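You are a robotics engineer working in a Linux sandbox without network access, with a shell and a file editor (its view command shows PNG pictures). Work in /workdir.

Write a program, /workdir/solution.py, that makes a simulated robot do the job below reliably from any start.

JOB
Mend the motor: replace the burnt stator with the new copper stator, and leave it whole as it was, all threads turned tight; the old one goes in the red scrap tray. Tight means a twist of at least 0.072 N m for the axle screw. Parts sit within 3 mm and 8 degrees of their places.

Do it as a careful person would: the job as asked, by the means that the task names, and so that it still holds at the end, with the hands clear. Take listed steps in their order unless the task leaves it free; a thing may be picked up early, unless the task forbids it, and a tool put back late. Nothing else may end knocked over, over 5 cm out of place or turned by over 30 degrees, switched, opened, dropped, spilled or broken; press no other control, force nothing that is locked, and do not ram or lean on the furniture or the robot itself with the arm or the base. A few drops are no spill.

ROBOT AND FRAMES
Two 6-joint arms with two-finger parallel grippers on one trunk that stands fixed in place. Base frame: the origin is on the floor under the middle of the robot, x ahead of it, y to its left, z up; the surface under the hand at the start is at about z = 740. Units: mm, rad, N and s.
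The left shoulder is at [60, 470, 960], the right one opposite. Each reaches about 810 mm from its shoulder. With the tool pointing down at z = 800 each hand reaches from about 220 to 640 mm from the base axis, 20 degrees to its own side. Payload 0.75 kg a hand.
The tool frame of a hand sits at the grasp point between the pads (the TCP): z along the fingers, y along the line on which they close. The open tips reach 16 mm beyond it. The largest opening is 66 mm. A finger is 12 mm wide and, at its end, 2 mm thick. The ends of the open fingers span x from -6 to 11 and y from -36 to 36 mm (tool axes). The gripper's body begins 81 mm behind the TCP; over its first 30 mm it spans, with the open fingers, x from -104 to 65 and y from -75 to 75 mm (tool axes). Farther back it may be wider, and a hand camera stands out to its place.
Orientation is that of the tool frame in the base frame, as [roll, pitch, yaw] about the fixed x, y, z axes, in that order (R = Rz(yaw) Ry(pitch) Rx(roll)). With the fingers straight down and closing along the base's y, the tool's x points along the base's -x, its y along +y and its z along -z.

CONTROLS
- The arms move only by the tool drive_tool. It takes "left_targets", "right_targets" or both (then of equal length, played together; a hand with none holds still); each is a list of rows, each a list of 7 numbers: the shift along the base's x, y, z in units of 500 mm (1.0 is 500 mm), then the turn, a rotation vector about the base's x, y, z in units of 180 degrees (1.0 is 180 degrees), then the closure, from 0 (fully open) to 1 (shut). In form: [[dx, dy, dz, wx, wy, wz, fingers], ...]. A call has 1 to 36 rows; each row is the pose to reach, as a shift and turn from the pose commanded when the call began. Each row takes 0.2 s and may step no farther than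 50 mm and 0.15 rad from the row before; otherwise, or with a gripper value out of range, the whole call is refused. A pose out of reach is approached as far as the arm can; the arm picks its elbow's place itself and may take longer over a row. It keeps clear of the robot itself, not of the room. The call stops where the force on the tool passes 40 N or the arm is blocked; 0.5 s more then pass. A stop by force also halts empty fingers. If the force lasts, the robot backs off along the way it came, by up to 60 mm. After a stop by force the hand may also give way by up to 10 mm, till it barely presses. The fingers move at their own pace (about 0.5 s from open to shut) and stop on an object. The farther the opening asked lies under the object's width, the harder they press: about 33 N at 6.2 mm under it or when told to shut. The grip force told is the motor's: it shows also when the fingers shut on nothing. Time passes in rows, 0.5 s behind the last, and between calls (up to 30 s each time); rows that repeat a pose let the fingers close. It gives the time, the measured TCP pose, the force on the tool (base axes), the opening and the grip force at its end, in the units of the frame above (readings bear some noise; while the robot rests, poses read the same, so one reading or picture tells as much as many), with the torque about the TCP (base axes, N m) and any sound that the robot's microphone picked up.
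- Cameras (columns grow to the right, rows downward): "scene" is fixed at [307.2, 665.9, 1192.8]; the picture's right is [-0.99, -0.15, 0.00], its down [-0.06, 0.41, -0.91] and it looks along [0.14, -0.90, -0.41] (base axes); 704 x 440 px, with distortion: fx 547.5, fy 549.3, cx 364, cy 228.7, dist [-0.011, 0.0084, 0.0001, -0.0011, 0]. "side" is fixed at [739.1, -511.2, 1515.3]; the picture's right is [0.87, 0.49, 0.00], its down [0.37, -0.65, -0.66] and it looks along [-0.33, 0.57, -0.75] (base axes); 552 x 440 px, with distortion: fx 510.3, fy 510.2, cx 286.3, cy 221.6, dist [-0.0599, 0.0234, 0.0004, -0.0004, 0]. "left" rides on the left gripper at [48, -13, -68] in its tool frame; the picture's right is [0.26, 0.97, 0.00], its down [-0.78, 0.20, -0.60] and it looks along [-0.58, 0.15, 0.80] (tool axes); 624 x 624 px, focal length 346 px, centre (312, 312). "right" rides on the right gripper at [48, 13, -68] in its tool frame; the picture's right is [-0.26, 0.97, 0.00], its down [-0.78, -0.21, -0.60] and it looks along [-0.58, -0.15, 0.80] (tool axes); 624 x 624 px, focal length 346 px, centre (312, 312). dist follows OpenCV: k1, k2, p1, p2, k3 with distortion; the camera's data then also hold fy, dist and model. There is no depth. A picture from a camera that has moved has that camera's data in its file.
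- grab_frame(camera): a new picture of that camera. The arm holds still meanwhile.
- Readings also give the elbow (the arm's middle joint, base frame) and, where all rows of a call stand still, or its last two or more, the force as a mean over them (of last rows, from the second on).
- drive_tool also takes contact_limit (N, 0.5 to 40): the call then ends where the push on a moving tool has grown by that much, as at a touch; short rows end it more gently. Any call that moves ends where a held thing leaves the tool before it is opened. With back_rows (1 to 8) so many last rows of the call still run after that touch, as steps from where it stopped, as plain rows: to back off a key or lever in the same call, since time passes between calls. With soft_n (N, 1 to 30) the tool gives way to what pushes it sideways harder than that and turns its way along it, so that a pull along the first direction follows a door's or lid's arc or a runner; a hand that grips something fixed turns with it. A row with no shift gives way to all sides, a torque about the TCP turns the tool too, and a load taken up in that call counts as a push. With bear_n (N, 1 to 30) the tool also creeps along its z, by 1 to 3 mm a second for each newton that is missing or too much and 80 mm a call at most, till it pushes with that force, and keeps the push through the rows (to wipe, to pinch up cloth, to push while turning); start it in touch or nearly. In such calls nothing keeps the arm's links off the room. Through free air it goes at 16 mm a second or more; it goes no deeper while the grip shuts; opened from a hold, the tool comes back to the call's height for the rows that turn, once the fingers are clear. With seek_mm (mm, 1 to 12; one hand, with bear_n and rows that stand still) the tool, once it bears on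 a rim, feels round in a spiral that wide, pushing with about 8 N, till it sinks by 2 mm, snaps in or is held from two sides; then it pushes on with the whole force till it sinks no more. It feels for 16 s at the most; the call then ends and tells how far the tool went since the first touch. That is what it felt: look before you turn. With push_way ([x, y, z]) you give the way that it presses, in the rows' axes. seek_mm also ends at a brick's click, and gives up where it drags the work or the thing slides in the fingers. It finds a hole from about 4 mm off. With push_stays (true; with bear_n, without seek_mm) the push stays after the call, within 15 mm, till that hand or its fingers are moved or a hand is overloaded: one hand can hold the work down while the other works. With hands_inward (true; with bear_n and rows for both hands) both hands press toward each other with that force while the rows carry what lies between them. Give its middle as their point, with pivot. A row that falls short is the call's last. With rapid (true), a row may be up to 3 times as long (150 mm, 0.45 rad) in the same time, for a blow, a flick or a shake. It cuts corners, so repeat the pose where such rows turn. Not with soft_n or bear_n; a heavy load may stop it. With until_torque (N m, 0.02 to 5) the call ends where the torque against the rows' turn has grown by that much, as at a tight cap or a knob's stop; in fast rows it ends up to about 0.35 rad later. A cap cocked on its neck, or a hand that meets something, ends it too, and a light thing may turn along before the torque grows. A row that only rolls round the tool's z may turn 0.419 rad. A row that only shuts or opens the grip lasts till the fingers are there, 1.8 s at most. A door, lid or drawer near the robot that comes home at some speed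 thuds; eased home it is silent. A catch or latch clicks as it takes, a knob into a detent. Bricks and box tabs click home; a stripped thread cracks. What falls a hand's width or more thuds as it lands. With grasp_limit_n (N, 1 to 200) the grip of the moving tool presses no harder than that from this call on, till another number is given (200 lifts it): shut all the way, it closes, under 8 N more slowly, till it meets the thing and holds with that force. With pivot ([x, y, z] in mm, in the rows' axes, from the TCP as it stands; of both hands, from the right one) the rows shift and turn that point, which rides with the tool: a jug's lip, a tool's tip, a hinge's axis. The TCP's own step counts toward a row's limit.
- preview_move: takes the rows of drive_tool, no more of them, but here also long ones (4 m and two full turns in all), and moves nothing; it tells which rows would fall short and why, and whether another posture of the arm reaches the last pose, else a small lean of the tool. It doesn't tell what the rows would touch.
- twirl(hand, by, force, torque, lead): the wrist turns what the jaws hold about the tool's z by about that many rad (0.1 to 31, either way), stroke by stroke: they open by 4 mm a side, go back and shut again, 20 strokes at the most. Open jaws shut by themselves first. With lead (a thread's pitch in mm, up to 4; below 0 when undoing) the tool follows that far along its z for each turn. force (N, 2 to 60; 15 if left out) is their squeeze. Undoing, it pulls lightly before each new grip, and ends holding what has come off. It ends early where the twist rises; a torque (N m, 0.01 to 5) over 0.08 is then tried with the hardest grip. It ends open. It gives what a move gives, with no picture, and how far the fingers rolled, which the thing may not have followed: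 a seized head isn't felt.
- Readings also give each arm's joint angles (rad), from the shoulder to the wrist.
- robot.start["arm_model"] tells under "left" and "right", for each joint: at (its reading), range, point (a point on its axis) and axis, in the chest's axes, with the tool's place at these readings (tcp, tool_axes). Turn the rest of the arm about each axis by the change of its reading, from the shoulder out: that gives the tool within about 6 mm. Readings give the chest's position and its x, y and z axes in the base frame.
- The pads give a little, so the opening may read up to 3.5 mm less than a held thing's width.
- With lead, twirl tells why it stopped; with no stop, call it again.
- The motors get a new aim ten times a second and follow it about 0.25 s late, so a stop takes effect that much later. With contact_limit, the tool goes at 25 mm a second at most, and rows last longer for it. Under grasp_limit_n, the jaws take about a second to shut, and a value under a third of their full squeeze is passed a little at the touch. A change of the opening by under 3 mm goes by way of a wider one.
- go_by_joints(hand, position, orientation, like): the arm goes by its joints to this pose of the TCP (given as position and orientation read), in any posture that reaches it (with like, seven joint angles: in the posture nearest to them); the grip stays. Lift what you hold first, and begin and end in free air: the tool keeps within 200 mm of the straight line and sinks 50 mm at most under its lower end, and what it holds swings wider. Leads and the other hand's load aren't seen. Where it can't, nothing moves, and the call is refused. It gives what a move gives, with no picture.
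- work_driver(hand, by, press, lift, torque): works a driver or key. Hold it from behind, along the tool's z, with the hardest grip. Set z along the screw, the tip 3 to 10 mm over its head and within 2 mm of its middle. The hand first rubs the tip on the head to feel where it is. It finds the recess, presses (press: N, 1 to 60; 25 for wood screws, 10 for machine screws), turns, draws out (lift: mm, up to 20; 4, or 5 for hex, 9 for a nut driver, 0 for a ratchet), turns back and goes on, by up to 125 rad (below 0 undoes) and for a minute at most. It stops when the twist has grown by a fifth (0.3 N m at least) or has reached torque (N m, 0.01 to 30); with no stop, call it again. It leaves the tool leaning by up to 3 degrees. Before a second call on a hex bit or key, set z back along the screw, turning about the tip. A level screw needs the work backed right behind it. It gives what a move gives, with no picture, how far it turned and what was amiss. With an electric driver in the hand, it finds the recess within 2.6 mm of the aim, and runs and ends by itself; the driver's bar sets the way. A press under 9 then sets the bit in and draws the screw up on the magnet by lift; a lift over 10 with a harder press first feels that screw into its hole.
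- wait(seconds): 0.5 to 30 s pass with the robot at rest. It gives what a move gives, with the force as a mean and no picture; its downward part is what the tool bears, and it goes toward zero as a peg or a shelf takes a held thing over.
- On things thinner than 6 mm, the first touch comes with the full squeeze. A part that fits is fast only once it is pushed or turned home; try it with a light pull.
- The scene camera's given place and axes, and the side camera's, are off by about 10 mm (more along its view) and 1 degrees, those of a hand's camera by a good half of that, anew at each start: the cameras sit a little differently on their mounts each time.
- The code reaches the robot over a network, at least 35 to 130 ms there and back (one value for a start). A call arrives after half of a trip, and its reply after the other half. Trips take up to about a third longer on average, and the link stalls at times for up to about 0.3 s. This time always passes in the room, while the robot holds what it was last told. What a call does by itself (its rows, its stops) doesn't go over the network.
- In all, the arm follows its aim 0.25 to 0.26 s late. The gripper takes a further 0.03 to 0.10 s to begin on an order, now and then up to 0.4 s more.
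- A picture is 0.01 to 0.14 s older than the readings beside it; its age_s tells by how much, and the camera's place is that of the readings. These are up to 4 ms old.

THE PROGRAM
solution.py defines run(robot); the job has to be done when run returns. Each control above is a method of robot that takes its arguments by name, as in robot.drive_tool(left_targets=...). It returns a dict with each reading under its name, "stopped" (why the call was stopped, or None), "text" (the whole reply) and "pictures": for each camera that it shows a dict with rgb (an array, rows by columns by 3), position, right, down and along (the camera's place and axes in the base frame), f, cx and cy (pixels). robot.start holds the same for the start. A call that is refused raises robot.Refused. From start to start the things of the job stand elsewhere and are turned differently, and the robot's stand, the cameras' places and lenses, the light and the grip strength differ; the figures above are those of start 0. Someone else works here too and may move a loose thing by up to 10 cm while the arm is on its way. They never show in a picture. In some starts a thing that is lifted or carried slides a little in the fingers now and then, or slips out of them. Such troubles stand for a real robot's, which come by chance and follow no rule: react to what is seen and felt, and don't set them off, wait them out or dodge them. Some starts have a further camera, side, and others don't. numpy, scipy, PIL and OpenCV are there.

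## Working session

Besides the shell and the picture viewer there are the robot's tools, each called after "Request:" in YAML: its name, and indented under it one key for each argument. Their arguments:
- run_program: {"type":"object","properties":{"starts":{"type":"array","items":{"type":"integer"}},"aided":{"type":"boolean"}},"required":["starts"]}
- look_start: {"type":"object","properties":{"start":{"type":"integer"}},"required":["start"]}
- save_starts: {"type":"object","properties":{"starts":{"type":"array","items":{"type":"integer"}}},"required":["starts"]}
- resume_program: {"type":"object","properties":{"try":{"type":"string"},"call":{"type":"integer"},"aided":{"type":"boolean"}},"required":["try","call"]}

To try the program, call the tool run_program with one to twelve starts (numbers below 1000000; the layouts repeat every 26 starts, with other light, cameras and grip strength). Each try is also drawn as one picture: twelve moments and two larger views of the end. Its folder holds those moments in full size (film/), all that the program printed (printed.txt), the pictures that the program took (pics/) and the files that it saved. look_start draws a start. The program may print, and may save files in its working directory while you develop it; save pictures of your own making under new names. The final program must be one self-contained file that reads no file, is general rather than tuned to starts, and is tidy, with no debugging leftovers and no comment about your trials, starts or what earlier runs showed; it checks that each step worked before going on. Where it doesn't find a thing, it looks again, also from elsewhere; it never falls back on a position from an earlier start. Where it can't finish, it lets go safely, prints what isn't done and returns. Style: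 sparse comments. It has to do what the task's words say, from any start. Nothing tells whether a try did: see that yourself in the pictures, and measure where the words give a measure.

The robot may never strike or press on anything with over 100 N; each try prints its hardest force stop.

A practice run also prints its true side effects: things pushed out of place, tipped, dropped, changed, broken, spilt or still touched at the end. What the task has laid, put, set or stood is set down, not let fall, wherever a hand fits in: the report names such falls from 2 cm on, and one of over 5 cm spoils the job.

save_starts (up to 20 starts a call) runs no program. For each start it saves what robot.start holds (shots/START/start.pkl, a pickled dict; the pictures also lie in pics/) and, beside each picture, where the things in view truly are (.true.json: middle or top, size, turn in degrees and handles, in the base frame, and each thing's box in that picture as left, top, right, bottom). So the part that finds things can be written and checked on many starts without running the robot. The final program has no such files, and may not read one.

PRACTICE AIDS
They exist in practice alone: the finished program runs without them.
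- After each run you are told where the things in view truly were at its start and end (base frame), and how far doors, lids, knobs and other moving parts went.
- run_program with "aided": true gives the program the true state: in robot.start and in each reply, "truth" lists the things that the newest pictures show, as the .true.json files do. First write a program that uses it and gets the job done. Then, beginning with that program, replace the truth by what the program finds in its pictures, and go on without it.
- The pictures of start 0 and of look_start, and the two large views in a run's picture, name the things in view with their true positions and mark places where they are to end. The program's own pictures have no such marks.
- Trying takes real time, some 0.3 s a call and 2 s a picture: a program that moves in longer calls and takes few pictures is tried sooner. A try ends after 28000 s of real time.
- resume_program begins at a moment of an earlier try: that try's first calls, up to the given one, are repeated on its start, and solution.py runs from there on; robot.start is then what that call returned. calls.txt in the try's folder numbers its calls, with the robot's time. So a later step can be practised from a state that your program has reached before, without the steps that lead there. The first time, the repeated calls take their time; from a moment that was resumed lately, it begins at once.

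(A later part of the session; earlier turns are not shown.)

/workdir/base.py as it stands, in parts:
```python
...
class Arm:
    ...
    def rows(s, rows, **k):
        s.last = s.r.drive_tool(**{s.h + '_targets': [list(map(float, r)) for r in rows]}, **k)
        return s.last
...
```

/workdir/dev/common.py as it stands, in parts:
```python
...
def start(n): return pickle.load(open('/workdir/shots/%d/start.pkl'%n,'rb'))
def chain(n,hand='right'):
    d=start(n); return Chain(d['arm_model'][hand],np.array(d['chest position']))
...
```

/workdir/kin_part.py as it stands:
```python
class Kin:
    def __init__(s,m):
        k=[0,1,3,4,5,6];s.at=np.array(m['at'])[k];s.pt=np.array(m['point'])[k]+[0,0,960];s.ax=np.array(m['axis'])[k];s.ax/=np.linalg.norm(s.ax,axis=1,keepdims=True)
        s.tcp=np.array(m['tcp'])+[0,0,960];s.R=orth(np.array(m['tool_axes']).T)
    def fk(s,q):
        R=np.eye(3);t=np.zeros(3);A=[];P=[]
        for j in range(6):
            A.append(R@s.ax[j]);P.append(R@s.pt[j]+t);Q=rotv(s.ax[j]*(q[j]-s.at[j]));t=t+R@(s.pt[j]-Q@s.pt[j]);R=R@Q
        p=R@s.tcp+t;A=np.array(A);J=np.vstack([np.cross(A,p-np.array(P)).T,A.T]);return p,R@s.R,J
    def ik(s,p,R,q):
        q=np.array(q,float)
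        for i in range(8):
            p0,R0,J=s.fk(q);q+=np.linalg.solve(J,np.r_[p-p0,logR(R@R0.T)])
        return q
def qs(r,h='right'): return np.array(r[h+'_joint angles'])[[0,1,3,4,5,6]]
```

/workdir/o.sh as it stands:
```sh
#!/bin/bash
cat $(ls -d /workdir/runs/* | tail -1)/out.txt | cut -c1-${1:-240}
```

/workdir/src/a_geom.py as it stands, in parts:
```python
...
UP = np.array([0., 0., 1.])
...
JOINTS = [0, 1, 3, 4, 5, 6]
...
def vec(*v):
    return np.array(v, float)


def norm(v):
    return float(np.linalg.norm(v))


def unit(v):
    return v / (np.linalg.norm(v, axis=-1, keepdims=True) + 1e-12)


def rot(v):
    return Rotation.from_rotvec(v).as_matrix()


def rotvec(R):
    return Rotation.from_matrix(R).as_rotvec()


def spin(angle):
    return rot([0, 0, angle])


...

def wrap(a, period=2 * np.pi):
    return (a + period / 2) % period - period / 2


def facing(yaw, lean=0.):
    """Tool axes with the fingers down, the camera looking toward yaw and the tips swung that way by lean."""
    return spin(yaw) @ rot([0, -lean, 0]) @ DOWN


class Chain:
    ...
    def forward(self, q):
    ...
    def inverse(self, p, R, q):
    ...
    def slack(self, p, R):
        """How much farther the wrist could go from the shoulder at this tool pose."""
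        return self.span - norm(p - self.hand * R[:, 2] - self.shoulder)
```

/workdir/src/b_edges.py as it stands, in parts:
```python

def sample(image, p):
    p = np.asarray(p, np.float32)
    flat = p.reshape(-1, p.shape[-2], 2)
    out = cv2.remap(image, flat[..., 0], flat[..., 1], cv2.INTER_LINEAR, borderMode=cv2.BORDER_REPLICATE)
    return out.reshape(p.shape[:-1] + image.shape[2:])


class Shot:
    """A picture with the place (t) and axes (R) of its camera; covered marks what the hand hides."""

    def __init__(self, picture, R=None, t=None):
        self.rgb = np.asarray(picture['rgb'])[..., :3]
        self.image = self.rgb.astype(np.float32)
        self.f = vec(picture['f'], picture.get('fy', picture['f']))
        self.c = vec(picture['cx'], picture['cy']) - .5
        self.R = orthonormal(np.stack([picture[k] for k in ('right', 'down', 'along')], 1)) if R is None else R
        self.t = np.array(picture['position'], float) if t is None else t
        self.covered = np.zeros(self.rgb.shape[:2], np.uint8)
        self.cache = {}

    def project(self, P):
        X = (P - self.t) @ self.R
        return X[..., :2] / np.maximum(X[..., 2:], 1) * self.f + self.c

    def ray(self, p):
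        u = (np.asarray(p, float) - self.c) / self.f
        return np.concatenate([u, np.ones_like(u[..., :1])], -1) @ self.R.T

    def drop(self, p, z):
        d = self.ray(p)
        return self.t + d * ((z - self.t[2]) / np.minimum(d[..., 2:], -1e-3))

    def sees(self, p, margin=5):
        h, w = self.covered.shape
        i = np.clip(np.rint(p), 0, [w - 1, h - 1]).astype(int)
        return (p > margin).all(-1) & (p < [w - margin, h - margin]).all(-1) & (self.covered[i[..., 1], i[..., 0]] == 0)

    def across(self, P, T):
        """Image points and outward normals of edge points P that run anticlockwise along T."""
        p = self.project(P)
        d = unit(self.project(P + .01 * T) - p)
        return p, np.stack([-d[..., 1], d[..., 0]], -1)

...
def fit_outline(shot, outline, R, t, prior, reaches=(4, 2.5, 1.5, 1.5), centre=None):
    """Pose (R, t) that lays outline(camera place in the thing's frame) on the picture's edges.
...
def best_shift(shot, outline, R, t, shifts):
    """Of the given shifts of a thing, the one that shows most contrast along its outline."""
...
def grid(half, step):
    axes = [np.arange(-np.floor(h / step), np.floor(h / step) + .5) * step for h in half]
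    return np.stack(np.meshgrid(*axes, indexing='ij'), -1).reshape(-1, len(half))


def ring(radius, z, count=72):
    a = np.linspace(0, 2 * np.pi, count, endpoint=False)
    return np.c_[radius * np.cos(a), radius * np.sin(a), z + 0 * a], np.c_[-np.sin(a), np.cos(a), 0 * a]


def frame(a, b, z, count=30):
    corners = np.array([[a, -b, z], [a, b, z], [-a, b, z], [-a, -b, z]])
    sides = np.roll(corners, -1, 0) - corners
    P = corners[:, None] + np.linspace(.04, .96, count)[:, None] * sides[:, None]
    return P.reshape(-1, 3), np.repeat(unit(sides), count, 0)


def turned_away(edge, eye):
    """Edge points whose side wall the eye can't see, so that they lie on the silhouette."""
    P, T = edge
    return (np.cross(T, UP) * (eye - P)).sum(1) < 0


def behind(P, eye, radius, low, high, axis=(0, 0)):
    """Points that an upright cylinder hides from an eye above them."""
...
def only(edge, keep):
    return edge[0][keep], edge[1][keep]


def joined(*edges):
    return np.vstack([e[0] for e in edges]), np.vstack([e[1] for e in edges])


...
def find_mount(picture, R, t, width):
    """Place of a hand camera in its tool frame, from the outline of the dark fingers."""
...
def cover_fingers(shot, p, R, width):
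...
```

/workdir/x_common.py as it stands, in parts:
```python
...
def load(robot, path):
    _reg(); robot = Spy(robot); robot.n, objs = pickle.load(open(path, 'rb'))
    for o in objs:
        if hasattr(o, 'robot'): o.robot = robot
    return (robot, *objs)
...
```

```bash
cd /workdir; mkdir -p old; cp -r src old/src; mv e*.py base.py kin_part.py old/; cp dbg.py x_common.py old/
python3 - <<'EOF'
s=open('/workdir/src/a_geom.py').read()
s=s.replace('''def wrap(a''','''def tilt(R):
    return float(np.arccos(np.clip(abs(R[2, 2]), 0, 1)))


def bearing_of(v):
    return float(np.arctan2(v[1], v[0]))


def wrap(a''').replace('bearing_of','azimuth')
s=s.replace('''        return self.span - norm(p - self.hand * R[:, 2] - self.shoulder)''','''        return self.span - np.linalg.norm(p - self.hand * R[:, 2] - self.shoulder, axis=-1)''')
open('/workdir/src/a_geom.py','w').write(s)
s=open('/workdir/src/b_edges.py').read()
s=s.replace('''    def __init__(self, picture, R=None, t=None):
        self.rgb = np.asarray(picture['rgb'])[..., :3]
        self.image = self.rgb.astype(np.float32)
''','''    def __init__(self, picture, R=None, t=None, balance=1.):
        self.image = (np.asarray(picture['rgb'])[..., :3] * balance).astype(np.float32)
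''').replace('self.rgb.shape[:2]','self.image.shape[:2]')
s=s.replace('''    def across(self''','''    def coloured(self, name):
        if 'hsv' not in self.cache:
            self.cache['hsv'] = cv2.split(cv2.cvtColor(cv2.GaussianBlur(self.image, (0, 0), .8), cv2.COLOR_RGB2HSV))
        if name not in self.cache:
            (h, s, v), (hue, spread, saturation, value) = self.cache['hsv'], COLOURS[name]
            mask = (np.abs(wrap(h - hue, 360)) <= spread) & (s >= saturation[0]) & (s <= saturation[1])
            self.cache[name] = (mask & (v > value[0]) & (v < value[1]) & (self.covered == 0)).astype(np.float32)
        return self.cache[name]

    def share(self, name, P):
        """How many of the points in view have this colour, as a share."""
        p = self.project(P)
        seen = self.sees(p)
        return float(sample(self.coloured(name), p)[seen].mean()) if seen.sum() > len(p) / 4 else 0.

    def blobs(self, name, z, join=3):
        """Patches of a colour, as places on the plane at z with their areas in square mm."""
        mask = cv2.morphologyEx(self.coloured(name), cv2.MORPH_CLOSE, disc(join)).astype(np.uint8)
        for contour in cv2.findContours(mask, cv2.RETR_EXTERNAL, cv2.CHAIN_APPROX_NONE)[0]:
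            if len(contour) > 16 and (unit(self.ray(contour[:, 0]))[:, 2] < -.35).all():
                hull = self.drop(cv2.convexHull(contour)[:, 0], z)[:, :2].astype(np.float32)
                m = cv2.moments(hull)
                if m['m00'] > 20:
                    yield vec(m['m10'] / m['m00'], m['m01'] / m['m00'], z), m['m00'], hull

    def across(self''')
s=s.replace('''

def sample(image''','''

# Hue and its spread, then ranges of saturation and value, once the table's colour has been brought to TEAL.
TEAL = vec(90, 143, 143)
COLOURS = {'table': (180, 13, (.24, .52), (45, 400)), 'blue': (211, 16, (.6, 1), (35, 400)),
           'red': (357, 13, (.45, 1), (30, 400)), 'copper': (24, 14, (.35, 1), (60, 400)),
           'yellow': (48, 12, (.5, 1), (70, 400)), 'dark': (0, 180, (0, .6), (0, 58))}


def disc(radius):
    return cv2.getStructuringElement(cv2.MORPH_ELLIPSE, (2 * radius + 1,) * 2)


def white_balance(picture):
    rgb = np.asarray(picture['rgb'])[..., :3].astype(np.float32)
    h, s, v = cv2.split(cv2.cvtColor(rgb, cv2.COLOR_RGB2HSV))
    table = (np.abs(h - 180) < 28) & (s > .2) & (s < .6) & (v > 50)
    return TEAL / np.median(rgb[table], 0) if table.mean() > .05 else np.ones(3)


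def sample(image''',1)
open('/workdir/src/b_edges.py','w').write(s)
EOF
cat > src/c_arm.py <<'EOF'


# Per joint, rad: half the play that friction leaves about the command, and the sag under the arm's weight.
PLAY = vec(2.5, 14, 6, 4, 5, 4) / 1000
SAG = vec(0, -20, -12, 0, 3, 0) / 1000
RUN_UP = vec(6, 12, 10, 12, 12, 12) / 1000
OPEN = 66.
ROLL = 2.9


class Slipped(Trouble):
    pass


class Arm:
    """One arm. Poses count from the top of the motor's plate, under the axle (the site), and are true ones:
    the readings are corrected by the joint offsets that the pictures reveal."""

    def __init__(self, robot, hand, state):
        self.robot, self.hand, self.state = robot, hand, state
        self.side = 1 if hand == 'left' else -1
        self.chain = Chain(robot.start['arm_model'][hand], np.array(robot.start['chest position']))
        self.site = np.eye(3), vec(0, 0, 750)
        self.offsets, self.sag, self.heading = np.zeros(6), SAG.copy(), np.zeros(6)
        self.aim, self.in_step, self.closure = self.q, False, 0.
        self.load = self.held = None
        self.views = []
        picture = robot.start['pictures'][hand]
        given, (p, R) = Shot(picture), self.read_pose()
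        self.given_mount = self.mount = R.T @ given.R, R.T @ (given.t - p)
        self.balance = white_balance(picture)
        self.mount_known = False
        self.measure_mount(picture)

    def reading(self, name):
        return self.state[f'{self.hand}_{name}']

    def read_pose(self):
        return np.array(self.reading('position'), float), Rotation.from_euler('xyz', self.reading('orientation')).as_matrix()

    def to_site(self, p, R=np.eye(3)):
        return (p - self.site[1]) @ self.site[0], self.site[0].T @ R

    def from_site(self, p, R):
        return p @ self.site[0].T + self.site[1], self.site[0] @ R

    def place(self, q):
        return self.to_site(*self.chain.forward(q + self.offsets)[:2])

    @property
    def q(self):
        return self.chain.inverse(*self.read_pose(), np.array(self.reading('joint angles'))[JOINTS])

    @property
    def pose(self):
        return self.place(self.q)

    @property
    def p(self):
        return self.pose[0]

    @property
    def R(self):
        return self.pose[1]

    @property
    def width(self):
        return self.reading('gripper_width')

    def slack(self, p, R):
        return self.chain.slack(*self.from_site(p, R))

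    def outward(self, p):
        """The yaw that looks from the shoulder toward p."""
        return azimuth(p - self.to_site(self.chain.shoulder)[0])

    def joints_for(self, p, R, near=None):
        return self.chain.inverse(*self.from_site(p, R), (self.q if near is None else near) + self.offsets) - self.offsets

    def note(self, reply):
        self.state.update({k: v for k, v in reply.items() if k.startswith(('left_', 'right_'))})
        return reply

    def jump(self, q):
        """Go by the joints, which also makes the commanded pose known exactly."""
        aim = q + self.sag
        p, R, _ = self.chain.forward(aim)
        try:
            reply = self.note(self.robot.go_by_joints(hand=self.hand, position=p.tolist(), like=np.insert(aim, 2, 0).tolist(),
                                                      orientation=Rotation.from_matrix(R).as_euler('xyz').tolist()))
        except self.robot.Refused:
            return
        self.in_step = not reply['stopped']
        self.aim = aim if self.in_step else self.q + self.sag

    def play(self, aims, closures=None, **options):
        """Send joint aims as rows of drive_tool; a step that is too long for a row is split."""
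        closures = [self.closure] * len(aims) if closures is None else closures
        steps, last = [], self.aim
        for aim, closure in zip(aims, closures):
            (p0, R0, _), (p1, R1, _) = self.chain.forward(last), self.chain.forward(aim)
            if self.in_step and np.abs(aim - last)[:5].max() < 1e-9:
                parts = int(abs(aim[5] - last[5]) / .415) + 1
            else:
                parts = int(max(norm(p1 - p0) / 44, norm(rotvec(R1 @ R0.T)) / .14, np.abs(aim - last).max() / .3)) + 1
            steps += [(last + (aim - last) * i / parts, closure) for i in range(1, parts + 1)]
            last = aim
        while steps:
            (p0, R0, _), rows = self.chain.forward(self.aim), []
            for aim, closure in steps[:36]:
                p, R, _ = self.chain.forward(aim)
                rows.append([*((p - p0) / 500).tolist(), *(rotvec(R @ R0.T) / np.pi).tolist(), float(closure)])
            reply = self.note(self.robot.drive_tool(**{self.hand + '_targets': rows}, **options))
            self.aim, self.closure, steps = aim, closure, steps[36:]
            if reply['stopped'] or 'bear_n' in options:
                self.aim, self.in_step, steps = self.q + self.sag, False, []
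            if self.load and self.width < self.load.width - 8:
                lost, self.load = self.load, None
                raise Slipped(f'the {lost.name} slipped out of the fingers')
        return not reply['stopped']

    def follow(self, poses):
        qs = [self.q]
        for p, R in poses:
            qs.append(self.joints_for(p, R, qs[-1]))
        return qs

    def line(self, p, R, step):
        """Joint angles along the straight line to a pose, both ends included."""
        p0, R0 = self.pose
        turn = rotvec(R @ R0.T)
        count = int(max(norm(p - p0) / step, norm(turn) / .13)) + 1
        return self.follow((p0 + s * (p - p0), rot(s * turn) @ R0) for s in np.arange(1, count + 1) / count)

    def lead(self, qs):
        """Aims that take the joints through these angles in spite of sag and friction."""
        aims = []
        for before, q in zip(qs, qs[1:]):
            self.heading = np.where(np.abs(q - before) > 4e-4, np.sign(q - before), self.heading)
            aims.append(q + self.sag + self.heading * PLAY)
        return aims

    def learn(self, q, gain):
        self.sag = self.sag + gain * np.clip(q - self.q, -.03, .03)

    def move(self, p, R, step=40., **options):
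        return self.play(self.lead(self.line(p, R, step)), **options)

    def land(self, p, R, side=.5, height=1., tries=6, rise=12., worst=30.):
        """Come down on a pose till it is met; friction repeats only when each joint arrives the same way."""
        goal, sag = self.joints_for(p, R), self.sag
        back = self.joints_for(p + rise * UP, R, goal) - goal
        back = np.where(np.abs(back) > RUN_UP / 2, np.sign(back), 1) * np.maximum(np.abs(back), RUN_UP)
        for i in range(tries):
            free = self.play(self.lead(self.line(p + rise * UP, R, 25)[:-1] + [goal + back * s for s in (1, 1, .6, .25, 0)]))
            miss = self.p - p
            if not free or miss[2] > worst:
                self.sag = sag
                return False
            self.learn(goal, (.8, .6, .5)[min(i, 2)])
            if norm(miss[:2]) < side and abs(miss[2]) < height:
                break
        return norm(miss[:2]) < 2 * side and abs(miss[2]) < 2 * height

    def grip(self, width):
        return self.play([self.aim], [float(np.clip(1 - width / OPEN, 0, 1))])

    def roll(self, angle, **options):
        return self.play([np.r_[self.aim[:5], angle]], **options)

    def relax(self):
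        """Take off whatever push the command still holds."""
        self.heading = np.zeros(6)
        self.play([self.q + self.sag])

    def measure_mount(self, picture):
        R, t, share = find_mount(picture, *self.given_mount, self.width)
        if share > .85:
            self.mount, self.mount_known = (R, t), True

    def look(self):
        picture = self.robot.grab_frame(camera=self.hand)['pictures'][self.hand]
        if not self.mount_known and self.width > OPEN - 3:
            self.measure_mount(picture)
        shot = Shot(picture, balance=self.balance)
        shot.q = self.q
        self.place_camera(shot)
        cover_fingers(shot, *self.pose, self.width)
        return shot

    def place_camera(self, shot):
        p, R = self.place(shot.q)
        shot.R, shot.t = R @ self.mount[0], p + R @ self.mount[1]

    def calibrate(self, shot, fit):
        """Work out the joint offsets and the site anew, with one more view of the motor."""
        p, R = self.place(shot.q)
        noise = np.diag(vec(.4, .4, .5, .002, .002, .003) ** 2)
        weight = np.linalg.inv(np.linalg.inv(fit.information + np.diag(vec(1, 1, 1, 100, 100, 100) * 1e-3)) + noise)
        axes = np.kron(np.eye(2), self.site[0])
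        self.views.append((shot.q, R.T @ fit.R, R.T @ (fit.t - p), axes @ weight @ axes.T))
        for _ in range(3):
            H = np.diag(np.r_[[1 / .04 ** 2] * 6, 1e-6, 1e-6, 1 / 3 ** 2, 1e-3])
            b = H @ np.r_[self.offsets, 0, 0, self.site[1][2] - 750, 0]
            for q, R_seen, t_seen, weight in self.views:
                p, R, J = self.chain.forward(q + self.offsets)
                e = np.r_[p + R @ t_seen - self.site[1], rotvec(R @ R_seen @ self.site[0].T)]
                A = np.c_[J, -np.eye(6)[:, [0, 1, 2, 5]]]
                A[:3, :6] += np.cross(J[3:].T, R @ t_seen).T
                H, b = H + A.T @ weight @ A, b + A.T @ weight @ e
            x = -np.linalg.solve(H, b)
            self.offsets = self.offsets + x[:6]
            self.site = spin(x[9]) @ self.site[0], self.site[1] + x[6:9]
EOF
cat > src/d_things.py <<'EOF'


TABLE = -10.
PLATE = (44.1, 59.)


def plate_outline(eye, top=71.):
    edge = frame(*PLATE, 0)
    return only(edge, turned_away(edge, eye) & ~behind(edge[0], eye, 26.5, 18, top))


def motor_outline(eye):
    bell, washer = ring(24.05, 58), ring(8.8, 67.1, 36)
    return joined(plate_outline(eye), only(bell, turned_away(bell, eye) & ~behind(bell[0], eye, 9.5, 58, 71)),
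                  only(washer, turned_away(washer, eye) & ~behind(washer[0], eye, 5, 67, 71)))


def spot_motor(shot, yaws):
    """The best fit of the whole motor to any blue patch of the bell's size."""
    best = None
    for top, area, _ in shot.blobs('blue', 56):
        if 900 < area < 3600:
            guesses = [(*best_shift(shot, motor_outline, spin(yaw), top * [1, 1, 0], grid((12, 12, 0), 2)), yaw) for yaw in yaws]
            for t, _, yaw in sorted(guesses, key=lambda g: -g[1])[:3]:
                fit = fit_outline(shot, motor_outline, spin(yaw), t, [20, 20, 20, .1, .1, .1], (10, 7, 5, 3, 2, 1.5, 1.5))
                if fit.share > .6 and fit.count > (best.count if best else 55):
                    best = fit
    return best
EOF
cat > dbg.py <<'EOF'


import pickle, builtins, time, os, sys, types, traceback
np.set_printoptions(precision=2, suppress=True, linewidth=190)
LOG = []
_f = open('out.txt', 'w')
def print(*a, **k):
    builtins.print(*a, **k, file=_f, flush=True)
class Spy:
    def __init__(s, robot):
        global SPY
        SPY = s; s.r = robot; s.start = robot.start; s.Refused = robot.Refused; s.known = {}; s.n = 0; s.t = 0; s.take(robot.start)
    def take(s, r):
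        s.t = r.get('t', s.t)
        for t in r.get('truth') or []: s.known[t['name']] = dict(t, n=s.n)
    def __getattr__(s, name):
        f = getattr(s.r, name)
        def g(**k):
            s.n += 1
            try: r = f(**k)
            except s.Refused as e:
                print('  #%d %s REFUSED' % (s.n, name), e); raise
            s.take(r)
            extra = [l for l in r['text'].split('\n') if not l.startswith(('left_', 'right_', 'chest', 't:', 'taken', 'right joints', 'left joints'))]
            if extra or r['stopped']: print('  #%d %.0fs %s' % (s.n, s.t, name), {a: b for a, b in k.items() if 'targets' not in a and name != 'go_by_joints'}, r['stopped'], extra)
            return r
        return g
    def thing(s, name): return s.known.get(name)
    def show(s, *names):
        for n in names:
            t = s.thing(n); print('      TRUE', n, t and (t['centre'], t['yaw'], t['tilt'], s.n - t['n']))
TAG = ['']
_look = Arm.look
def _lk(self):
    s = _look(self); s.log = dict(n=SPY.n, hand=self.hand, tag=TAG[0], R=s.R, t=s.t, q=s.q, w=self.width, pose=self.pose, site=self.site, balance=self.balance,
        truth={k: (v['centre'], v['yaw'], v['tilt']) for k, v in SPY.known.items()}, mount=self.mount, offsets=self.offsets, time=SPY.t); LOG.append(s.log); return s
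Arm.look = _lk
_pc = Arm.place_camera
def _pc2(self, s):
    _pc(self, s)
    if hasattr(s, 'log'): s.log.update(R=s.R, t=s.t, pose=self.place(s.q), site=self.site)
Arm.place_camera = _pc2
_land = Arm.land
def _l(self, p, R, **k):
    n = SPY.n; r = _land(self, p, R, **k); print('      land', r, SPY.n - n, 'at', p, 'miss', self.p - p, np.degrees(rotvec(self.R @ R.T)), 'sag', (self.sag * 1000).round(0)); return r
Arm.land = _l
def dump():
    pickle.dump(LOG, open('log.pkl', 'wb'))
EOF
cat > e21.py <<'EOF'
def run(robot):
    try: main(Spy(robot))
    except Exception: print(traceback.format_exc())
    finally: dump()
def main(robot):
    t0 = time.time()
    state = dict(robot.start); a, l = Arm(robot, 'right', state), Arm(robot, 'left', state)
    print('start', t0, a.mount_known, l.mount_known, a.balance)
    l.jump(l.joints_for(*l.to_site(vec(300, 400, 1020), facing(0))))
    shots = []; TAG[0] = 'tour'
    for x, y, yaw in ((300, -330, 0), (440, -230, 0), (300, -120, .3), (300, -10, 1)):
        p, R = a.to_site(vec(x, y, 1000), facing(yaw))
        if a.in_step: a.move(p, R)
        else: a.jump(a.joints_for(p, R))
        shots.append(a.look())
    fits = [spot_motor(s, np.arange(-1.5, 1.6, .1)) for s in shots]
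    print([f and (round(f.share, 2), f.count, f.t, np.degrees(rotvec(f.R))) for f in fits])
    best = max((f for f in fits if f), key=lambda f: f.count)
    a.site = spin(azimuth(best.R[:, 0])), a.site[1] + best.t * [1, 1, 0]
    def use(s):
        a.place_camera(s); f = spot_motor(s, (-.1, 0, .1)); print('view', f and (round(f.share, 2), f.count, f.t, np.degrees(rotvec(f.R))))
        if f: a.calibrate(s, f); print('   ', a.site[1], np.degrees(a.offsets))
    for s in shots: use(s)
    h = a.outward(np.zeros(3)); TAG[0] = 'survey'
    for d, yaw, lean in (([-70, 0, 190], -.6, .1), ([-100, 20, 175], -.2, .3), ([-25, 0, 180], -1.2, 0), ([-10, 0, 120], -.6, 0)):
        R = facing(h + yaw, lean); p = spin(h) @ vec(*d)
        while a.slack(p, R) < 8: p = p - spin(h)[:, 0] * 3
        a.move(p, R); shots.append(a.look()); use(shots[-1])
    for s in shots: a.place_camera(s)
    a.move(a.p * [1, 1, 0] + [0, 0, 190] - spin(h)[:, 0] * 40, a.R)
    m = np.array(robot.thing('rotor bell')['centre']) * [1, 1, 0] + [0, 0, 750]
    c = np.array(robot.thing('copper stator')['centre']) - m; TAG[0] = 'copper'
    h = a.outward(c)
    for z, yaw in ((95, 0), (75, -.8), (75, .5)):
        for lean in np.arange(0, .65, .1):
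            R = facing(h + yaw, lean); p = c - R[:, 2] * z
            if a.slack(p, R) > 8:
                if norm(c[:2]) < 110: p[2] = max(p[2], 100)
                if a.slack(p, R) < 5: continue
                if z == 95: a.move(np.r_[p[:2] - spin(h)[:2, 0] * 30, 185], R)
                a.move(p, R); a.look(); break
    a.move(a.p * [1, 1, 0] + [0, 0, 190] - spin(h)[:, 0] * 60, a.R)
    print('end', time.time() - t0, robot.t)
EOF
cat > b.sh <<'EOF'
#!/bin/bash
cd /workdir; cat src/*.py dbg.py $1 > solution.py; python3 -m py_compile solution.py
EOF
./b.sh e21.py
```

```text
(no output)
```

Request:
run_program:
  starts: [0,2,3,5,8,12,14,16,18,20,22,25]
  aided: true

```text
start 0: the program ran to its end; ended at 4 s after 3 calls; force stops 0; side effects: none; picture: runs/026_start0/film.png
truly, at the start (base frame, mm): copper stator middle [549.0, -199.0, 759.0], turned 110.0 degrees; ball bearing middle [515.0, -150.0, 798.0], turned -90.0 degrees; rotor bell middle [515.0, -150.0, 792.0], turned -90.0 degrees; brass cup washer middle [515.0, -150.0, 812.0], turned -90.0 degrees; axle screw middle [515.0, -150.0, 811.0], turned -90.0 degrees; burnt stator middle [515.0, -150.0, 784.0], turned -90.0 degrees; scrap top [397.0, 100.0, 744.0], turned -106.0 degrees; yellow screwdriver middle [385.0, -422.0, 824.0], turned -129.0 degrees; screwdriver holder middle [397.0, -406.0, 768.0], turned -129.0 degrees; red scrap tray middle [397.0, 100.0, 756.0], turned -106.0 degrees; stator holder middle [530.0, 65.0, 749.0], turned -90.0 degrees
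truly, at the end (base frame, mm): copper stator middle [549.0, -199.0, 759.0], turned 110.0 degrees; ball bearing middle [515.0, -150.0, 798.0], turned -90.0 degrees; rotor bell middle [515.0, -150.0, 792.0], turned -90.0 degrees; brass cup washer middle [515.0, -150.0, 812.0], turned -90.0 degrees; axle screw middle [515.0, -150.0, 811.0], turned -90.0 degrees; burnt stator middle [515.0, -150.0, 784.0], turned -90.0 degrees; scrap top [397.0, 100.0, 744.0], turned -106.0 degrees; yellow screwdriver middle [385.0, -422.0, 824.0], turned -129.0 degrees; screwdriver holder middle [397.0, -406.0, 768.0], turned -129.0 degrees; red scrap tray middle [397.0, 100.0, 756.0], turned -106.0 degrees

start 2: the program ran to its end; ended at 4 s after 3 calls; force stops 0; side effects: none; picture: runs/026_start2/film.png
truly, at the start (base frame, mm): copper stator middle [527.0, -3.0, 754.0], turned 79.0 degrees; rotor bell middle [465.0, -50.0, 792.0], turned -90.0 degrees; brass cup washer middle [465.0, -50.0, 812.0], turned -90.0 degrees; axle screw middle [465.0, -50.0, 811.0], turned -90.0 degrees; burnt stator middle [465.0, -50.0, 784.0], turned -90.0 degrees; scrap top [350.0, 138.0, 744.0], turned -114.0 degrees; yellow screwdriver middle [415.0, -273.0, 824.0], turned -61.0 degrees; red scrap tray middle [350.0, 138.0, 756.0], turned -114.0 degrees; screwdriver holder middle [405.0, -256.0, 768.0], turned -61.0 degrees; stator holder middle [480.0, 165.0, 749.0], turned -90.0 degrees; motor leaflet middle [730.0, -150.0, 873.0], turned -102.0 degrees
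truly, at the end (base frame, mm): copper stator middle [527.0, -3.0, 754.0], turned 79.0 degrees; rotor bell middle [465.0, -50.0, 792.0], turned -90.0 degrees; brass cup washer middle [465.0, -50.0, 812.0], turned -90.0 degrees; axle screw middle [465.0, -50.0, 811.0], turned -90.0 degrees; scrap top [350.0, 138.0, 744.0], turned -114.0 degrees; yellow screwdriver middle [415.0, -273.0, 824.0], turned -61.0 degrees; screwdriver holder middle [405.0, -256.0, 768.0], turned -61.0 degrees; red scrap tray middle [350.0, 138.0, 756.0], turned -114.0 degrees; stator holder middle [480.0, 165.0, 749.0], turned -90.0 degrees

start 3: the program ran to its end; ended at 4 s after 3 calls; force stops 0; side effects: none; picture: runs/026_start3/film.png
truly, at the start (base frame, mm): copper stator middle [378.0, -125.0, 759.0], turned 11.0 degrees; ball bearing middle [415.0, -150.0, 798.0], turned -90.0 degrees; rotor bell middle [415.0, -150.0, 792.0], turned -90.0 degrees; brass cup washer middle [415.0, -150.0, 812.0], turned -90.0 degrees; axle screw middle [415.0, -150.0, 811.0], turned -90.0 degrees; burnt stator middle [415.0, -150.0, 784.0], turned -90.0 degrees; scrap top [321.0, -13.0, 744.0], turned -86.0 degrees; yellow screwdriver middle [366.0, -374.0, 824.0], turned -128.0 degrees; screwdriver holder middle [379.0, -358.0, 768.0], turned -128.0 degrees; red scrap tray middle [321.0, -13.0, 756.0], turned -86.0 degrees; stator holder middle [430.0, 65.0, 749.0], turned -90.0 degrees; motor leaflet middle [674.0, -211.0, 873.0], turned -97.0 degrees
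truly, at the end (base frame, mm): copper stator middle [378.0, -125.0, 759.0], turned 11.0 degrees; ball bearing middle [415.0, -150.0, 798.0], turned -90.0 degrees; rotor bell middle [415.0, -150.0, 792.0], turned -90.0 degrees; brass cup washer middle [415.0, -150.0, 812.0], turned -90.0 degrees; axle screw middle [415.0, -150.0, 811.0], turned -90.0 degrees; burnt stator middle [415.0, -150.0, 784.0], turned -90.0 degrees; scrap top [321.0, -13.0, 744.0], turned -86.0 degrees; yellow screwdriver middle [366.0, -374.0, 824.0], turned -128.0 degrees; screwdriver holder middle [379.0, -358.0, 768.0], turned -128.0 degrees; red scrap tray middle [321.0, -13.0, 756.0], turned -86.0 degrees; motor leaflet middle [674.0, -211.0, 873.0], turned -97.0 degrees

start 5: the program ran to its end; ended at 4 s after 3 calls; force stops 0; side effects: none; picture: runs/026_start5/film.png
truly, at the start (base frame, mm): copper stator middle [475.0, -102.0, 759.0], turned -109.0 degrees; ball bearing middle [515.0, -100.0, 798.0], turned -90.0 degrees; rotor bell middle [515.0, -100.0, 792.0], turned -90.0 degrees; brass cup washer middle [515.0, -100.0, 812.0], turned -90.0 degrees; axle screw middle [515.0, -100.0, 811.0], turned -90.0 degrees; burnt stator middle [515.0, -100.0, 784.0], turned -90.0 degrees; scrap top [381.0, 55.0, 744.0], turned -81.0 degrees; yellow screwdriver middle [440.0, -221.0, 824.0], turned -54.0 degrees; screwdriver holder middle [428.0, -205.0, 768.0], turned -54.0 degrees; red scrap tray middle [381.0, 55.0, 756.0], turned -81.0 degrees; stator holder middle [530.0, 115.0, 749.0], turned -90.0 degrees
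truly, at the end (base frame, mm): copper stator middle [475.0, -102.0, 759.0], turned -109.0 degrees; ball bearing middle [515.0, -100.0, 798.0], turned -90.0 degrees; rotor bell middle [515.0, -100.0, 792.0], turned -90.0 degrees; brass cup washer middle [515.0, -100.0, 812.0], turned -90.0 degrees; axle screw middle [515.0, -100.0, 811.0], turned -90.0 degrees; burnt stator middle [515.0, -100.0, 784.0], turned -90.0 degrees; scrap top [381.0, 55.0, 744.0], turned -81.0 degrees; yellow screwdriver middle [440.0, -221.0, 824.0], turned -54.0 degrees; screwdriver holder middle [428.0, -205.0, 768.0], turned -54.0 degrees

start 8: the program ran to its end; ended at 5 s after 3 calls; force stops 0; side effects: none; picture: runs/026_start8/film.png
truly, at the start (base frame, mm): copper stator middle [567.0, -31.0, 755.0], turned 7.0 degrees; ball bearing middle [565.0, -200.0, 798.0], turned -90.0 degrees; rotor bell middle [565.0, -200.0, 792.0], turned -90.0 degrees; brass cup washer middle [565.0, -200.0, 812.0], turned -90.0 degrees; axle screw middle [565.0, -200.0, 811.0], turned -90.0 degrees; burnt stator middle [565.0, -200.0, 784.0], turned -90.0 degrees; scrap top [450.0, -39.0, 744.0], turned -104.0 degrees; red scrap tray middle [450.0, -39.0, 756.0], turned -104.0 degrees; yellow screwdriver middle [576.0, -375.0, 824.0], turned -91.0 degrees; stator holder middle [587.0, 19.0, 749.0], turned -79.0 degrees; screwdriver holder middle [576.0, -355.0, 768.0], turned -91.0 degrees; motor leaflet middle [740.0, -70.0, 873.0], turned -90.0 degrees
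truly, at the end (base frame, mm): copper stator middle [567.0, -31.0, 755.0], turned 7.0 degrees; ball bearing middle [565.0, -200.0, 798.0], turned -90.0 degrees; rotor bell middle [565.0, -200.0, 792.0], turned -90.0 degrees; brass cup washer middle [565.0, -200.0, 812.0], turned -90.0 degrees; axle screw middle [565.0, -200.0, 811.0], turned -90.0 degrees; burnt stator middle [565.0, -200.0, 784.0], turned -90.0 degrees; scrap top [450.0, -39.0, 744.0], turned -104.0 degrees; yellow screwdriver middle [576.0, -375.0, 824.0], turned -91.0 degrees; screwdriver holder middle [576.0, -355.0, 768.0], turned -91.0 degrees; red scrap tray middle [450.0, -39.0, 756.0], turned -104.0 degrees

start 12: the program ran to its end; ended at 4 s after 3 calls; force stops 0; side effects: none; picture: runs/026_start12/film.png
truly, at the start (base frame, mm): copper stator middle [403.0, -77.0, 754.0], turned 91.0 degrees; ball bearing middle [465.0, -100.0, 798.0], turned -90.0 degrees; rotor bell middle [465.0, -100.0, 792.0], turned -90.0 degrees; brass cup washer middle [465.0, -100.0, 812.0], turned -90.0 degrees; axle screw middle [465.0, -100.0, 811.0], turned -90.0 degrees; burnt stator middle [465.0, -100.0, 784.0], turned -90.0 degrees; scrap top [335.0, 96.0, 744.0], turned -77.0 degrees; red scrap tray middle [335.0, 96.0, 756.0], turned -77.0 degrees; yellow screwdriver middle [558.0, -278.0, 824.0], turned -82.0 degrees; stator holder middle [480.0, 115.0, 749.0], turned -90.0 degrees; screwdriver holder middle [555.0, -258.0, 768.0], turned -82.0 degrees
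truly, at the end (base frame, mm): copper stator middle [403.0, -77.0, 754.0], turned 91.0 degrees; rotor bell middle [465.0, -100.0, 792.0], turned -90.0 degrees; brass cup washer middle [465.0, -100.0, 812.0], turned -90.0 degrees; axle screw middle [465.0, -100.0, 811.0], turned -90.0 degrees; scrap top [335.0, 96.0, 744.0], turned -77.0 degrees; yellow screwdriver middle [558.0, -278.0, 824.0], turned -82.0 degrees; screwdriver holder middle [555.0, -258.0, 768.0], turned -82.0 degrees; red scrap tray middle [335.0, 96.0, 756.0], turned -77.0 degrees; stator holder middle [480.0, 115.0, 749.0], turned -90.0 degrees

start 14: the program ran to its end; ended at 4 s after 3 calls; force stops 0; side effects: none; picture: runs/026_start14/film.png
truly, at the start (base frame, mm): copper stator middle [483.0, 187.0, 749.0], turned 150.0 degrees; ball bearing middle [465.0, -100.0, 798.0], turned -90.0 degrees; rotor bell middle [465.0, -100.0, 792.0], turned -90.0 degrees; brass cup washer middle [465.0, -100.0, 812.0], turned -90.0 degrees; axle screw middle [465.0, -100.0, 811.0], turned -90.0 degrees; burnt stator middle [465.0, -100.0, 784.0], turned -90.0 degrees; scrap top [358.0, 172.0, 744.0], turned -95.0 degrees; yellow screwdriver middle [392.0, -376.0, 824.0], turned -82.0 degrees; red scrap tray middle [358.0, 172.0, 756.0], turned -95.0 degrees; screwdriver holder middle [389.0, -356.0, 768.0], turned -82.0 degrees; stator holder middle [480.0, 115.0, 749.0], turned -90.0 degrees; motor leaflet middle [666.0, -51.0, 873.0], turned -94.0 degrees
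truly, at the end (base frame, mm): copper stator middle [483.0, 187.0, 749.0], turned 150.0 degrees; rotor bell middle [465.0, -100.0, 792.0], turned -90.0 degrees; brass cup washer middle [465.0, -100.0, 812.0], turned -90.0 degrees; axle screw middle [465.0, -100.0, 811.0], turned -90.0 degrees; scrap top [358.0, 172.0, 744.0], turned -95.0 degrees; yellow screwdriver middle [392.0, -376.0, 824.0], turned -82.0 degrees; screwdriver holder middle [389.0, -356.0, 768.0], turned -82.0 degrees; red scrap tray middle [358.0, 172.0, 756.0], turned -95.0 degrees; stator holder middle [480.0, 115.0, 749.0], turned -90.0 degrees

start 16: the program ran to its end; ended at 5 s after 3 calls; force stops 0; side effects: none; picture: runs/026_start16/film.png
truly, at the start (base frame, mm): copper stator middle [366.0, -80.0, 755.0], turned 167.0 degrees; ball bearing middle [465.0, -200.0, 798.0], turned -90.0 degrees; rotor bell middle [465.0, -200.0, 792.0], turned -90.0 degrees; brass cup washer middle [465.0, -200.0, 812.0], turned -90.0 degrees; axle screw middle [465.0, -200.0, 811.0], turned -90.0 degrees; burnt stator middle [465.0, -200.0, 784.0], turned -90.0 degrees; scrap top [342.0, 69.0, 744.0], turned -110.0 degrees; yellow screwdriver middle [531.0, -433.0, 824.0], turned -71.0 degrees; red scrap tray middle [342.0, 69.0, 756.0], turned -110.0 degrees; stator holder middle [414.0, -70.0, 749.0], turned -100.0 degrees; screwdriver holder middle [525.0, -414.0, 768.0], turned -71.0 degrees
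truly, at the end (base frame, mm): copper stator middle [366.0, -80.0, 755.0], turned 167.0 degrees; rotor bell middle [465.0, -200.0, 792.0], turned -90.0 degrees; brass cup washer middle [465.0, -200.0, 812.0], turned -90.0 degrees; axle screw middle [465.0, -200.0, 811.0], turned -90.0 degrees; scrap top [342.0, 69.0, 744.0], turned -110.0 degrees; yellow screwdriver middle [531.0, -433.0, 824.0], turned -71.0 degrees; screwdriver holder middle [525.0, -414.0, 768.0], turned -71.0 degrees; stator holder middle [414.0, -70.0, 749.0], turned -100.0 degrees; red scrap tray middle [342.0, 69.0, 756.0], turned -110.0 degrees

start 18: the program ran to its end; ended at 4 s after 3 calls; force stops 0; side effects: none; picture: runs/026_start18/film.png
truly, at the start (base frame, mm): copper stator middle [451.0, -152.0, 754.0], turned 6.0 degrees; ball bearing middle [515.0, -200.0, 798.0], turned -90.0 degrees; rotor bell middle [515.0, -200.0, 792.0], turned -90.0 degrees; brass cup washer middle [515.0, -200.0, 812.0], turned -90.0 degrees; axle screw middle [515.0, -200.0, 811.0], turned -90.0 degrees; burnt stator middle [515.0, -200.0, 784.0], turned -90.0 degrees; scrap top [390.0, 112.0, 744.0], turned -96.0 degrees; red scrap tray middle [390.0, 112.0, 756.0], turned -96.0 degrees; stator holder middle [530.0, 15.0, 749.0], turned -90.0 degrees; yellow screwdriver middle [414.0, -449.0, 824.0], turned -52.0 degrees; screwdriver holder middle [401.0, -434.0, 768.0], turned -52.0 degrees
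truly, at the end (base frame, mm): copper stator middle [451.0, -152.0, 754.0], turned 6.0 degrees; rotor bell middle [515.0, -200.0, 792.0], turned -90.0 degrees; brass cup washer middle [515.0, -200.0, 812.0], turned -90.0 degrees; axle screw middle [515.0, -200.0, 811.0], turned -90.0 degrees; scrap top [390.0, 112.0, 744.0], turned -96.0 degrees; yellow screwdriver middle [414.0, -449.0, 824.0], turned -52.0 degrees; screwdriver holder middle [401.0, -434.0, 768.0], turned -52.0 degrees; red scrap tray middle [390.0, 112.0, 756.0], turned -96.0 degrees

start 20: the program ran to its end; ended at 4 s after 3 calls; force stops 0; side effects: none; picture: runs/026_start20/film.png
truly, at the start (base frame, mm): copper stator middle [370.0, -54.0, 757.0], turned -50.0 degrees; ball bearing middle [465.0, -200.0, 798.0], turned -90.0 degrees; rotor bell middle [465.0, -200.0, 792.0], turned -90.0 degrees; brass cup washer middle [465.0, -200.0, 812.0], turned -90.0 degrees; axle screw middle [465.0, -200.0, 811.0], turned -90.0 degrees; burnt stator middle [465.0, -200.0, 784.0], turned -90.0 degrees; scrap top [369.0, 118.0, 744.0], turned -72.0 degrees; yellow screwdriver middle [517.0, -445.0, 824.0], turned -50.0 degrees; red scrap tray middle [369.0, 118.0, 756.0], turned -72.0 degrees; screwdriver holder middle [504.0, -430.0, 768.0], turned -50.0 degrees; stator holder middle [381.0, -92.0, 749.0], turned -56.0 degrees; motor leaflet middle [692.0, -116.0, 873.0], turned -86.0 degrees
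truly, at the end (base frame, mm): copper stator middle [370.0, -54.0, 757.0], turned -50.0 degrees; rotor bell middle [465.0, -200.0, 792.0], turned -90.0 degrees; brass cup washer middle [465.0, -200.0, 812.0], turned -90.0 degrees; axle screw middle [465.0, -200.0, 811.0], turned -90.0 degrees; burnt stator middle [465.0, -200.0, 784.0], turned -90.0 degrees; scrap top [369.0, 118.0, 744.0], turned -72.0 degrees; yellow screwdriver middle [517.0, -445.0, 824.0], turned -50.0 degrees; screwdriver holder middle [504.0, -430.0, 768.0], turned -50.0 degrees; stator holder middle [381.0, -92.0, 749.0], turned -56.0 degrees; red scrap tray middle [369.0, 118.0, 756.0], turned -72.0 degrees

start 22: the program ran to its end; ended at 4 s after 3 calls; force stops 0; side effects: none; picture: runs/026_start22/film.png
truly, at the start (base frame, mm): copper stator middle [549.0, -42.0, 749.0], turned 8.0 degrees; ball bearing middle [515.0, -150.0, 798.0], turned -90.0 degrees; rotor bell middle [515.0, -150.0, 792.0], turned -90.0 degrees; brass cup washer middle [515.0, -150.0, 812.0], turned -90.0 degrees; axle screw middle [515.0, -150.0, 811.0], turned -90.0 degrees; burnt stator middle [515.0, -150.0, 784.0], turned -90.0 degrees; scrap top [370.0, 38.0, 744.0], turned -110.0 degrees; yellow screwdriver middle [541.0, -361.0, 824.0], turned -68.0 degrees; red scrap tray middle [370.0, 38.0, 756.0], turned -110.0 degrees; screwdriver holder middle [533.0, -343.0, 768.0], turned -68.0 degrees; stator holder middle [530.0, 65.0, 749.0], turned -90.0 degrees; motor leaflet middle [809.0, -215.0, 873.0], turned -92.0 degrees
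truly, at the end (base frame, mm): copper stator middle [549.0, -42.0, 749.0], turned 8.0 degrees; rotor bell middle [515.0, -150.0, 792.0], turned -90.0 degrees; brass cup washer middle [515.0, -150.0, 812.0], turned -90.0 degrees; axle screw middle [515.0, -150.0, 811.0], turned -90.0 degrees; scrap top [370.0, 38.0, 744.0], turned -110.0 degrees; yellow screwdriver middle [541.0, -361.0, 824.0], turned -68.0 degrees; screwdriver holder middle [533.0, -343.0, 768.0], turned -68.0 degrees

start 25: the program ran to its end; ended at 4 s after 3 calls; force stops 0; side effects: none; picture: runs/026_start25/film.png
truly, at the start (base frame, mm): copper stator middle [606.0, -170.0, 749.0], turned 34.0 degrees; rotor bell middle [515.0, -200.0, 792.0], turned -90.0 degrees; brass cup washer middle [515.0, -200.0, 812.0], turned -90.0 degrees; axle screw middle [515.0, -200.0, 811.0], turned -90.0 degrees; scrap top [370.0, -14.0, 744.0], turned -98.0 degrees; yellow screwdriver middle [405.0, -469.0, 824.0], turned -68.0 degrees; red scrap tray middle [370.0, -14.0, 756.0], turned -98.0 degrees; screwdriver holder middle [397.0, -450.0, 768.0], turned -68.0 degrees; stator holder middle [530.0, 15.0, 749.0], turned -90.0 degrees
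truly, at the end (base frame, mm): copper stator middle [606.0, -170.0, 749.0], turned 34.0 degrees; rotor bell middle [515.0, -200.0, 792.0], turned -90.0 degrees; brass cup washer middle [515.0, -200.0, 812.0], turned -90.0 degrees; scrap top [370.0, -14.0, 744.0], turned -98.0 degrees; yellow screwdriver middle [405.0, -469.0, 824.0], turned -68.0 degrees; screwdriver holder middle [397.0, -450.0, 768.0], turned -68.0 degrees; red scrap tray middle [370.0, -14.0, 756.0], turned -98.0 degrees
```

```bash
cd /workdir; ls runs | tail -12; for d in $(ls -d runs/* | tail -12); do grep -E "^(start|end)" $d/out.txt | tr '\n' ' '; echo; done; cat $(ls -d runs/* | tail -1)/out.txt
```

```text
026_start0
026_start12
026_start14
026_start16
026_start18
026_start2
026_start20
026_start22
026_start25
026_start3
026_start5
026_start8
start 1797877722.06883 True True [0.77 0.79 0.82] 
start 1797877670.0421681 True True [1.11 1.11 1.09] 
start 1797877634.790951 True True [1.34 1.3  1.24] 
start 1797877715.1868691 True True [1.   1.01 1.05] 
start 1797877678.2035975 True True [1.1  1.08 1.03] 
start 1797877718.8765268 True True [0.92 0.92 0.93] 
start 1797877633.0065966 True True [1.07 1.07 1.08] 
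start 1797877678.0671413 True True [1.32 1.24 1.13] 
start 1797877717.9613838 True True [0.98 1.01 0.99] 
start 1797877629.415133 True True [1.1  1.08 1.08] 
start 1797877680.9963472 True True [0.99 1.04 1.1 ] 
start 1797877634.4192579 True True [0.78 0.82 0.84] 
start 1797877634.4192579 True True [0.78 0.82 0.84]
Traceback (most recent call last):
  File "solution.py", line 675, in run
    try: main(Spy(robot))
         ~~~~^^^^^^^^^^^^
  File "solution.py", line 688, in main
    shots.append(a.look())
                 ~~~~~~^^
  File "solution.py", line 661, in _lk
    truth={k: (v['centre'], v['yaw'], v['tilt']) for k, v in SPY.known.items()}, mount=self.mount, offsets=self.offsets, time=SPY.t); LOG.append(s.log); return s
               ~^^^^^^^^^^
KeyError: 'centre'
```

```bash
cd /workdir; rm -rf runs/026_*; sed -i "s/for t in r.get('truth') or \[\]: s.known\[t\['name'\]\] = dict(t, n=s.n)/for t in r.get('truth') or []:\n            if 'centre' in t: s.known[t['name']] = dict(t, n=s.n)/" dbg.py; ./b.sh e21.py
```

```text
(no output)
```

Request:
run_program:
  starts: [12]
  aided: true

```text
start 12: the program ran to its end; ended at 30 s after 26 calls; force stops 0; side effects: none; picture: runs/027_start12/film.png
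truly, at the start (base frame, mm): copper stator middle [403.0, -77.0, 754.0], turned 91.0 degrees; ball bearing middle [465.0, -100.0, 798.0], turned -90.0 degrees; rotor bell middle [465.0, -100.0, 792.0], turned -90.0 degrees; brass cup washer middle [465.0, -100.0, 812.0], turned -90.0 degrees; axle screw middle [465.0, -100.0, 811.0], turned -90.0 degrees; burnt stator middle [465.0, -100.0, 784.0], turned -90.0 degrees; scrap top [335.0, 96.0, 744.0], turned -77.0 degrees; red scrap tray middle [335.0, 96.0, 756.0], turned -77.0 degrees; yellow screwdriver middle [558.0, -278.0, 824.0], turned -82.0 degrees; stator holder middle [480.0, 115.0, 749.0], turned -90.0 degrees; screwdriver holder middle [555.0, -258.0, 768.0], turned -82.0 degrees
truly, at the end (base frame, mm): copper stator middle [403.0, -77.0, 754.0], turned 91.0 degrees; ball bearing middle [465.0, -100.0, 798.0], turned -90.0 degrees; rotor bell middle [465.0, -100.0, 792.0], turned -90.0 degrees; brass cup washer middle [465.0, -100.0, 812.0], turned -90.0 degrees; axle screw middle [465.0, -100.0, 811.0], turned -90.0 degrees; burnt stator middle [465.0, -100.0, 784.0], turned -90.0 degrees; scrap top [335.0, 96.0, 744.0], turned -77.0 degrees; yellow screwdriver middle [558.0, -278.0, 824.0], turned -82.0 degrees; red scrap tray middle [335.0, 96.0, 756.0], turned -77.0 degrees; screwdriver holder middle [555.0, -258.0, 768.0], turned -82.0 degrees; stator holder middle [480.0, 115.0, 749.0], turned -90.0 degrees; motor leaflet middle [737.0, -138.0, 873.0], turned -93.0 degrees
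```

```bash
cd /workdir; ./o.sh
```

```text
start 1797877779.4431586 True True [1.11 1.11 1.09]
[None, (np.float64(0.99), 88, array([ 468.54, -100.94,    0.98]), array([-0.82, -0.98,  0.51])), (np.float64(1.0), 130, array([468.79, -95.8 ,   1.17]), array([-0.41, -1.26,  0.57])), (np.float64(1.0), 129, array([469.26, -96.19,   0.87]), 
view None
view (np.float64(0.99), 88, array([-0.3 , -5.14,  0.98]), array([-0.83, -0.97, -0.06]))
    [461.84 -94.23 750.04] [ 0.    0.2   0.15  1.21  0.04 -0.01]
view (np.float64(1.0), 130, array([-2.11,  1.41, -4.49]), array([-0.06, -0.06,  0.  ]))
    [457.13 -96.71 750.03] [-0.13 -0.94  1.12  1.08  0.28 -0.9 ]
view (np.float64(1.0), 129, array([ 3.7 ,  0.19, -0.07]), array([-0.23, -0.24, -0.18]))
    [461.16 -96.02 749.72] [-0.24 -0.42  0.37  1.08  0.45 -0.49]
view (np.float64(1.0), 130, array([-0.31, -2.19,  0.73]), array([-0.3 , -0.18,  0.1 ]))
    [459.95 -97.7  752.64] [-0.1  -0.79  0.49  1.01  0.63 -0.06]
view (np.float64(1.0), 93, array([-0.71, -2.41,  0.98]), array([-0.3 , -0.68, -0.38]))
    [ 465.06 -103.1   752.57] [-0.77 -0.77  0.49  0.94  0.58  0.17]
view (np.float64(0.98), 135, array([0.24, 0.96, 0.15]), array([-0.08, -0.07, -0.16]))
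    [ 467.34 -104.2   751.97] [-1.06 -0.61  0.33  0.96  0.58  0.05]
view (np.float64(0.9), 120, array([ 0.27, -0.5 ,  1.12]), array([-0.26, -0.37,  0.12]))
    [ 466.57 -103.26  752.17] [-0.94 -0.57  0.26  0.99  0.61  0.08]
end 39.030982971191406 30.1
```

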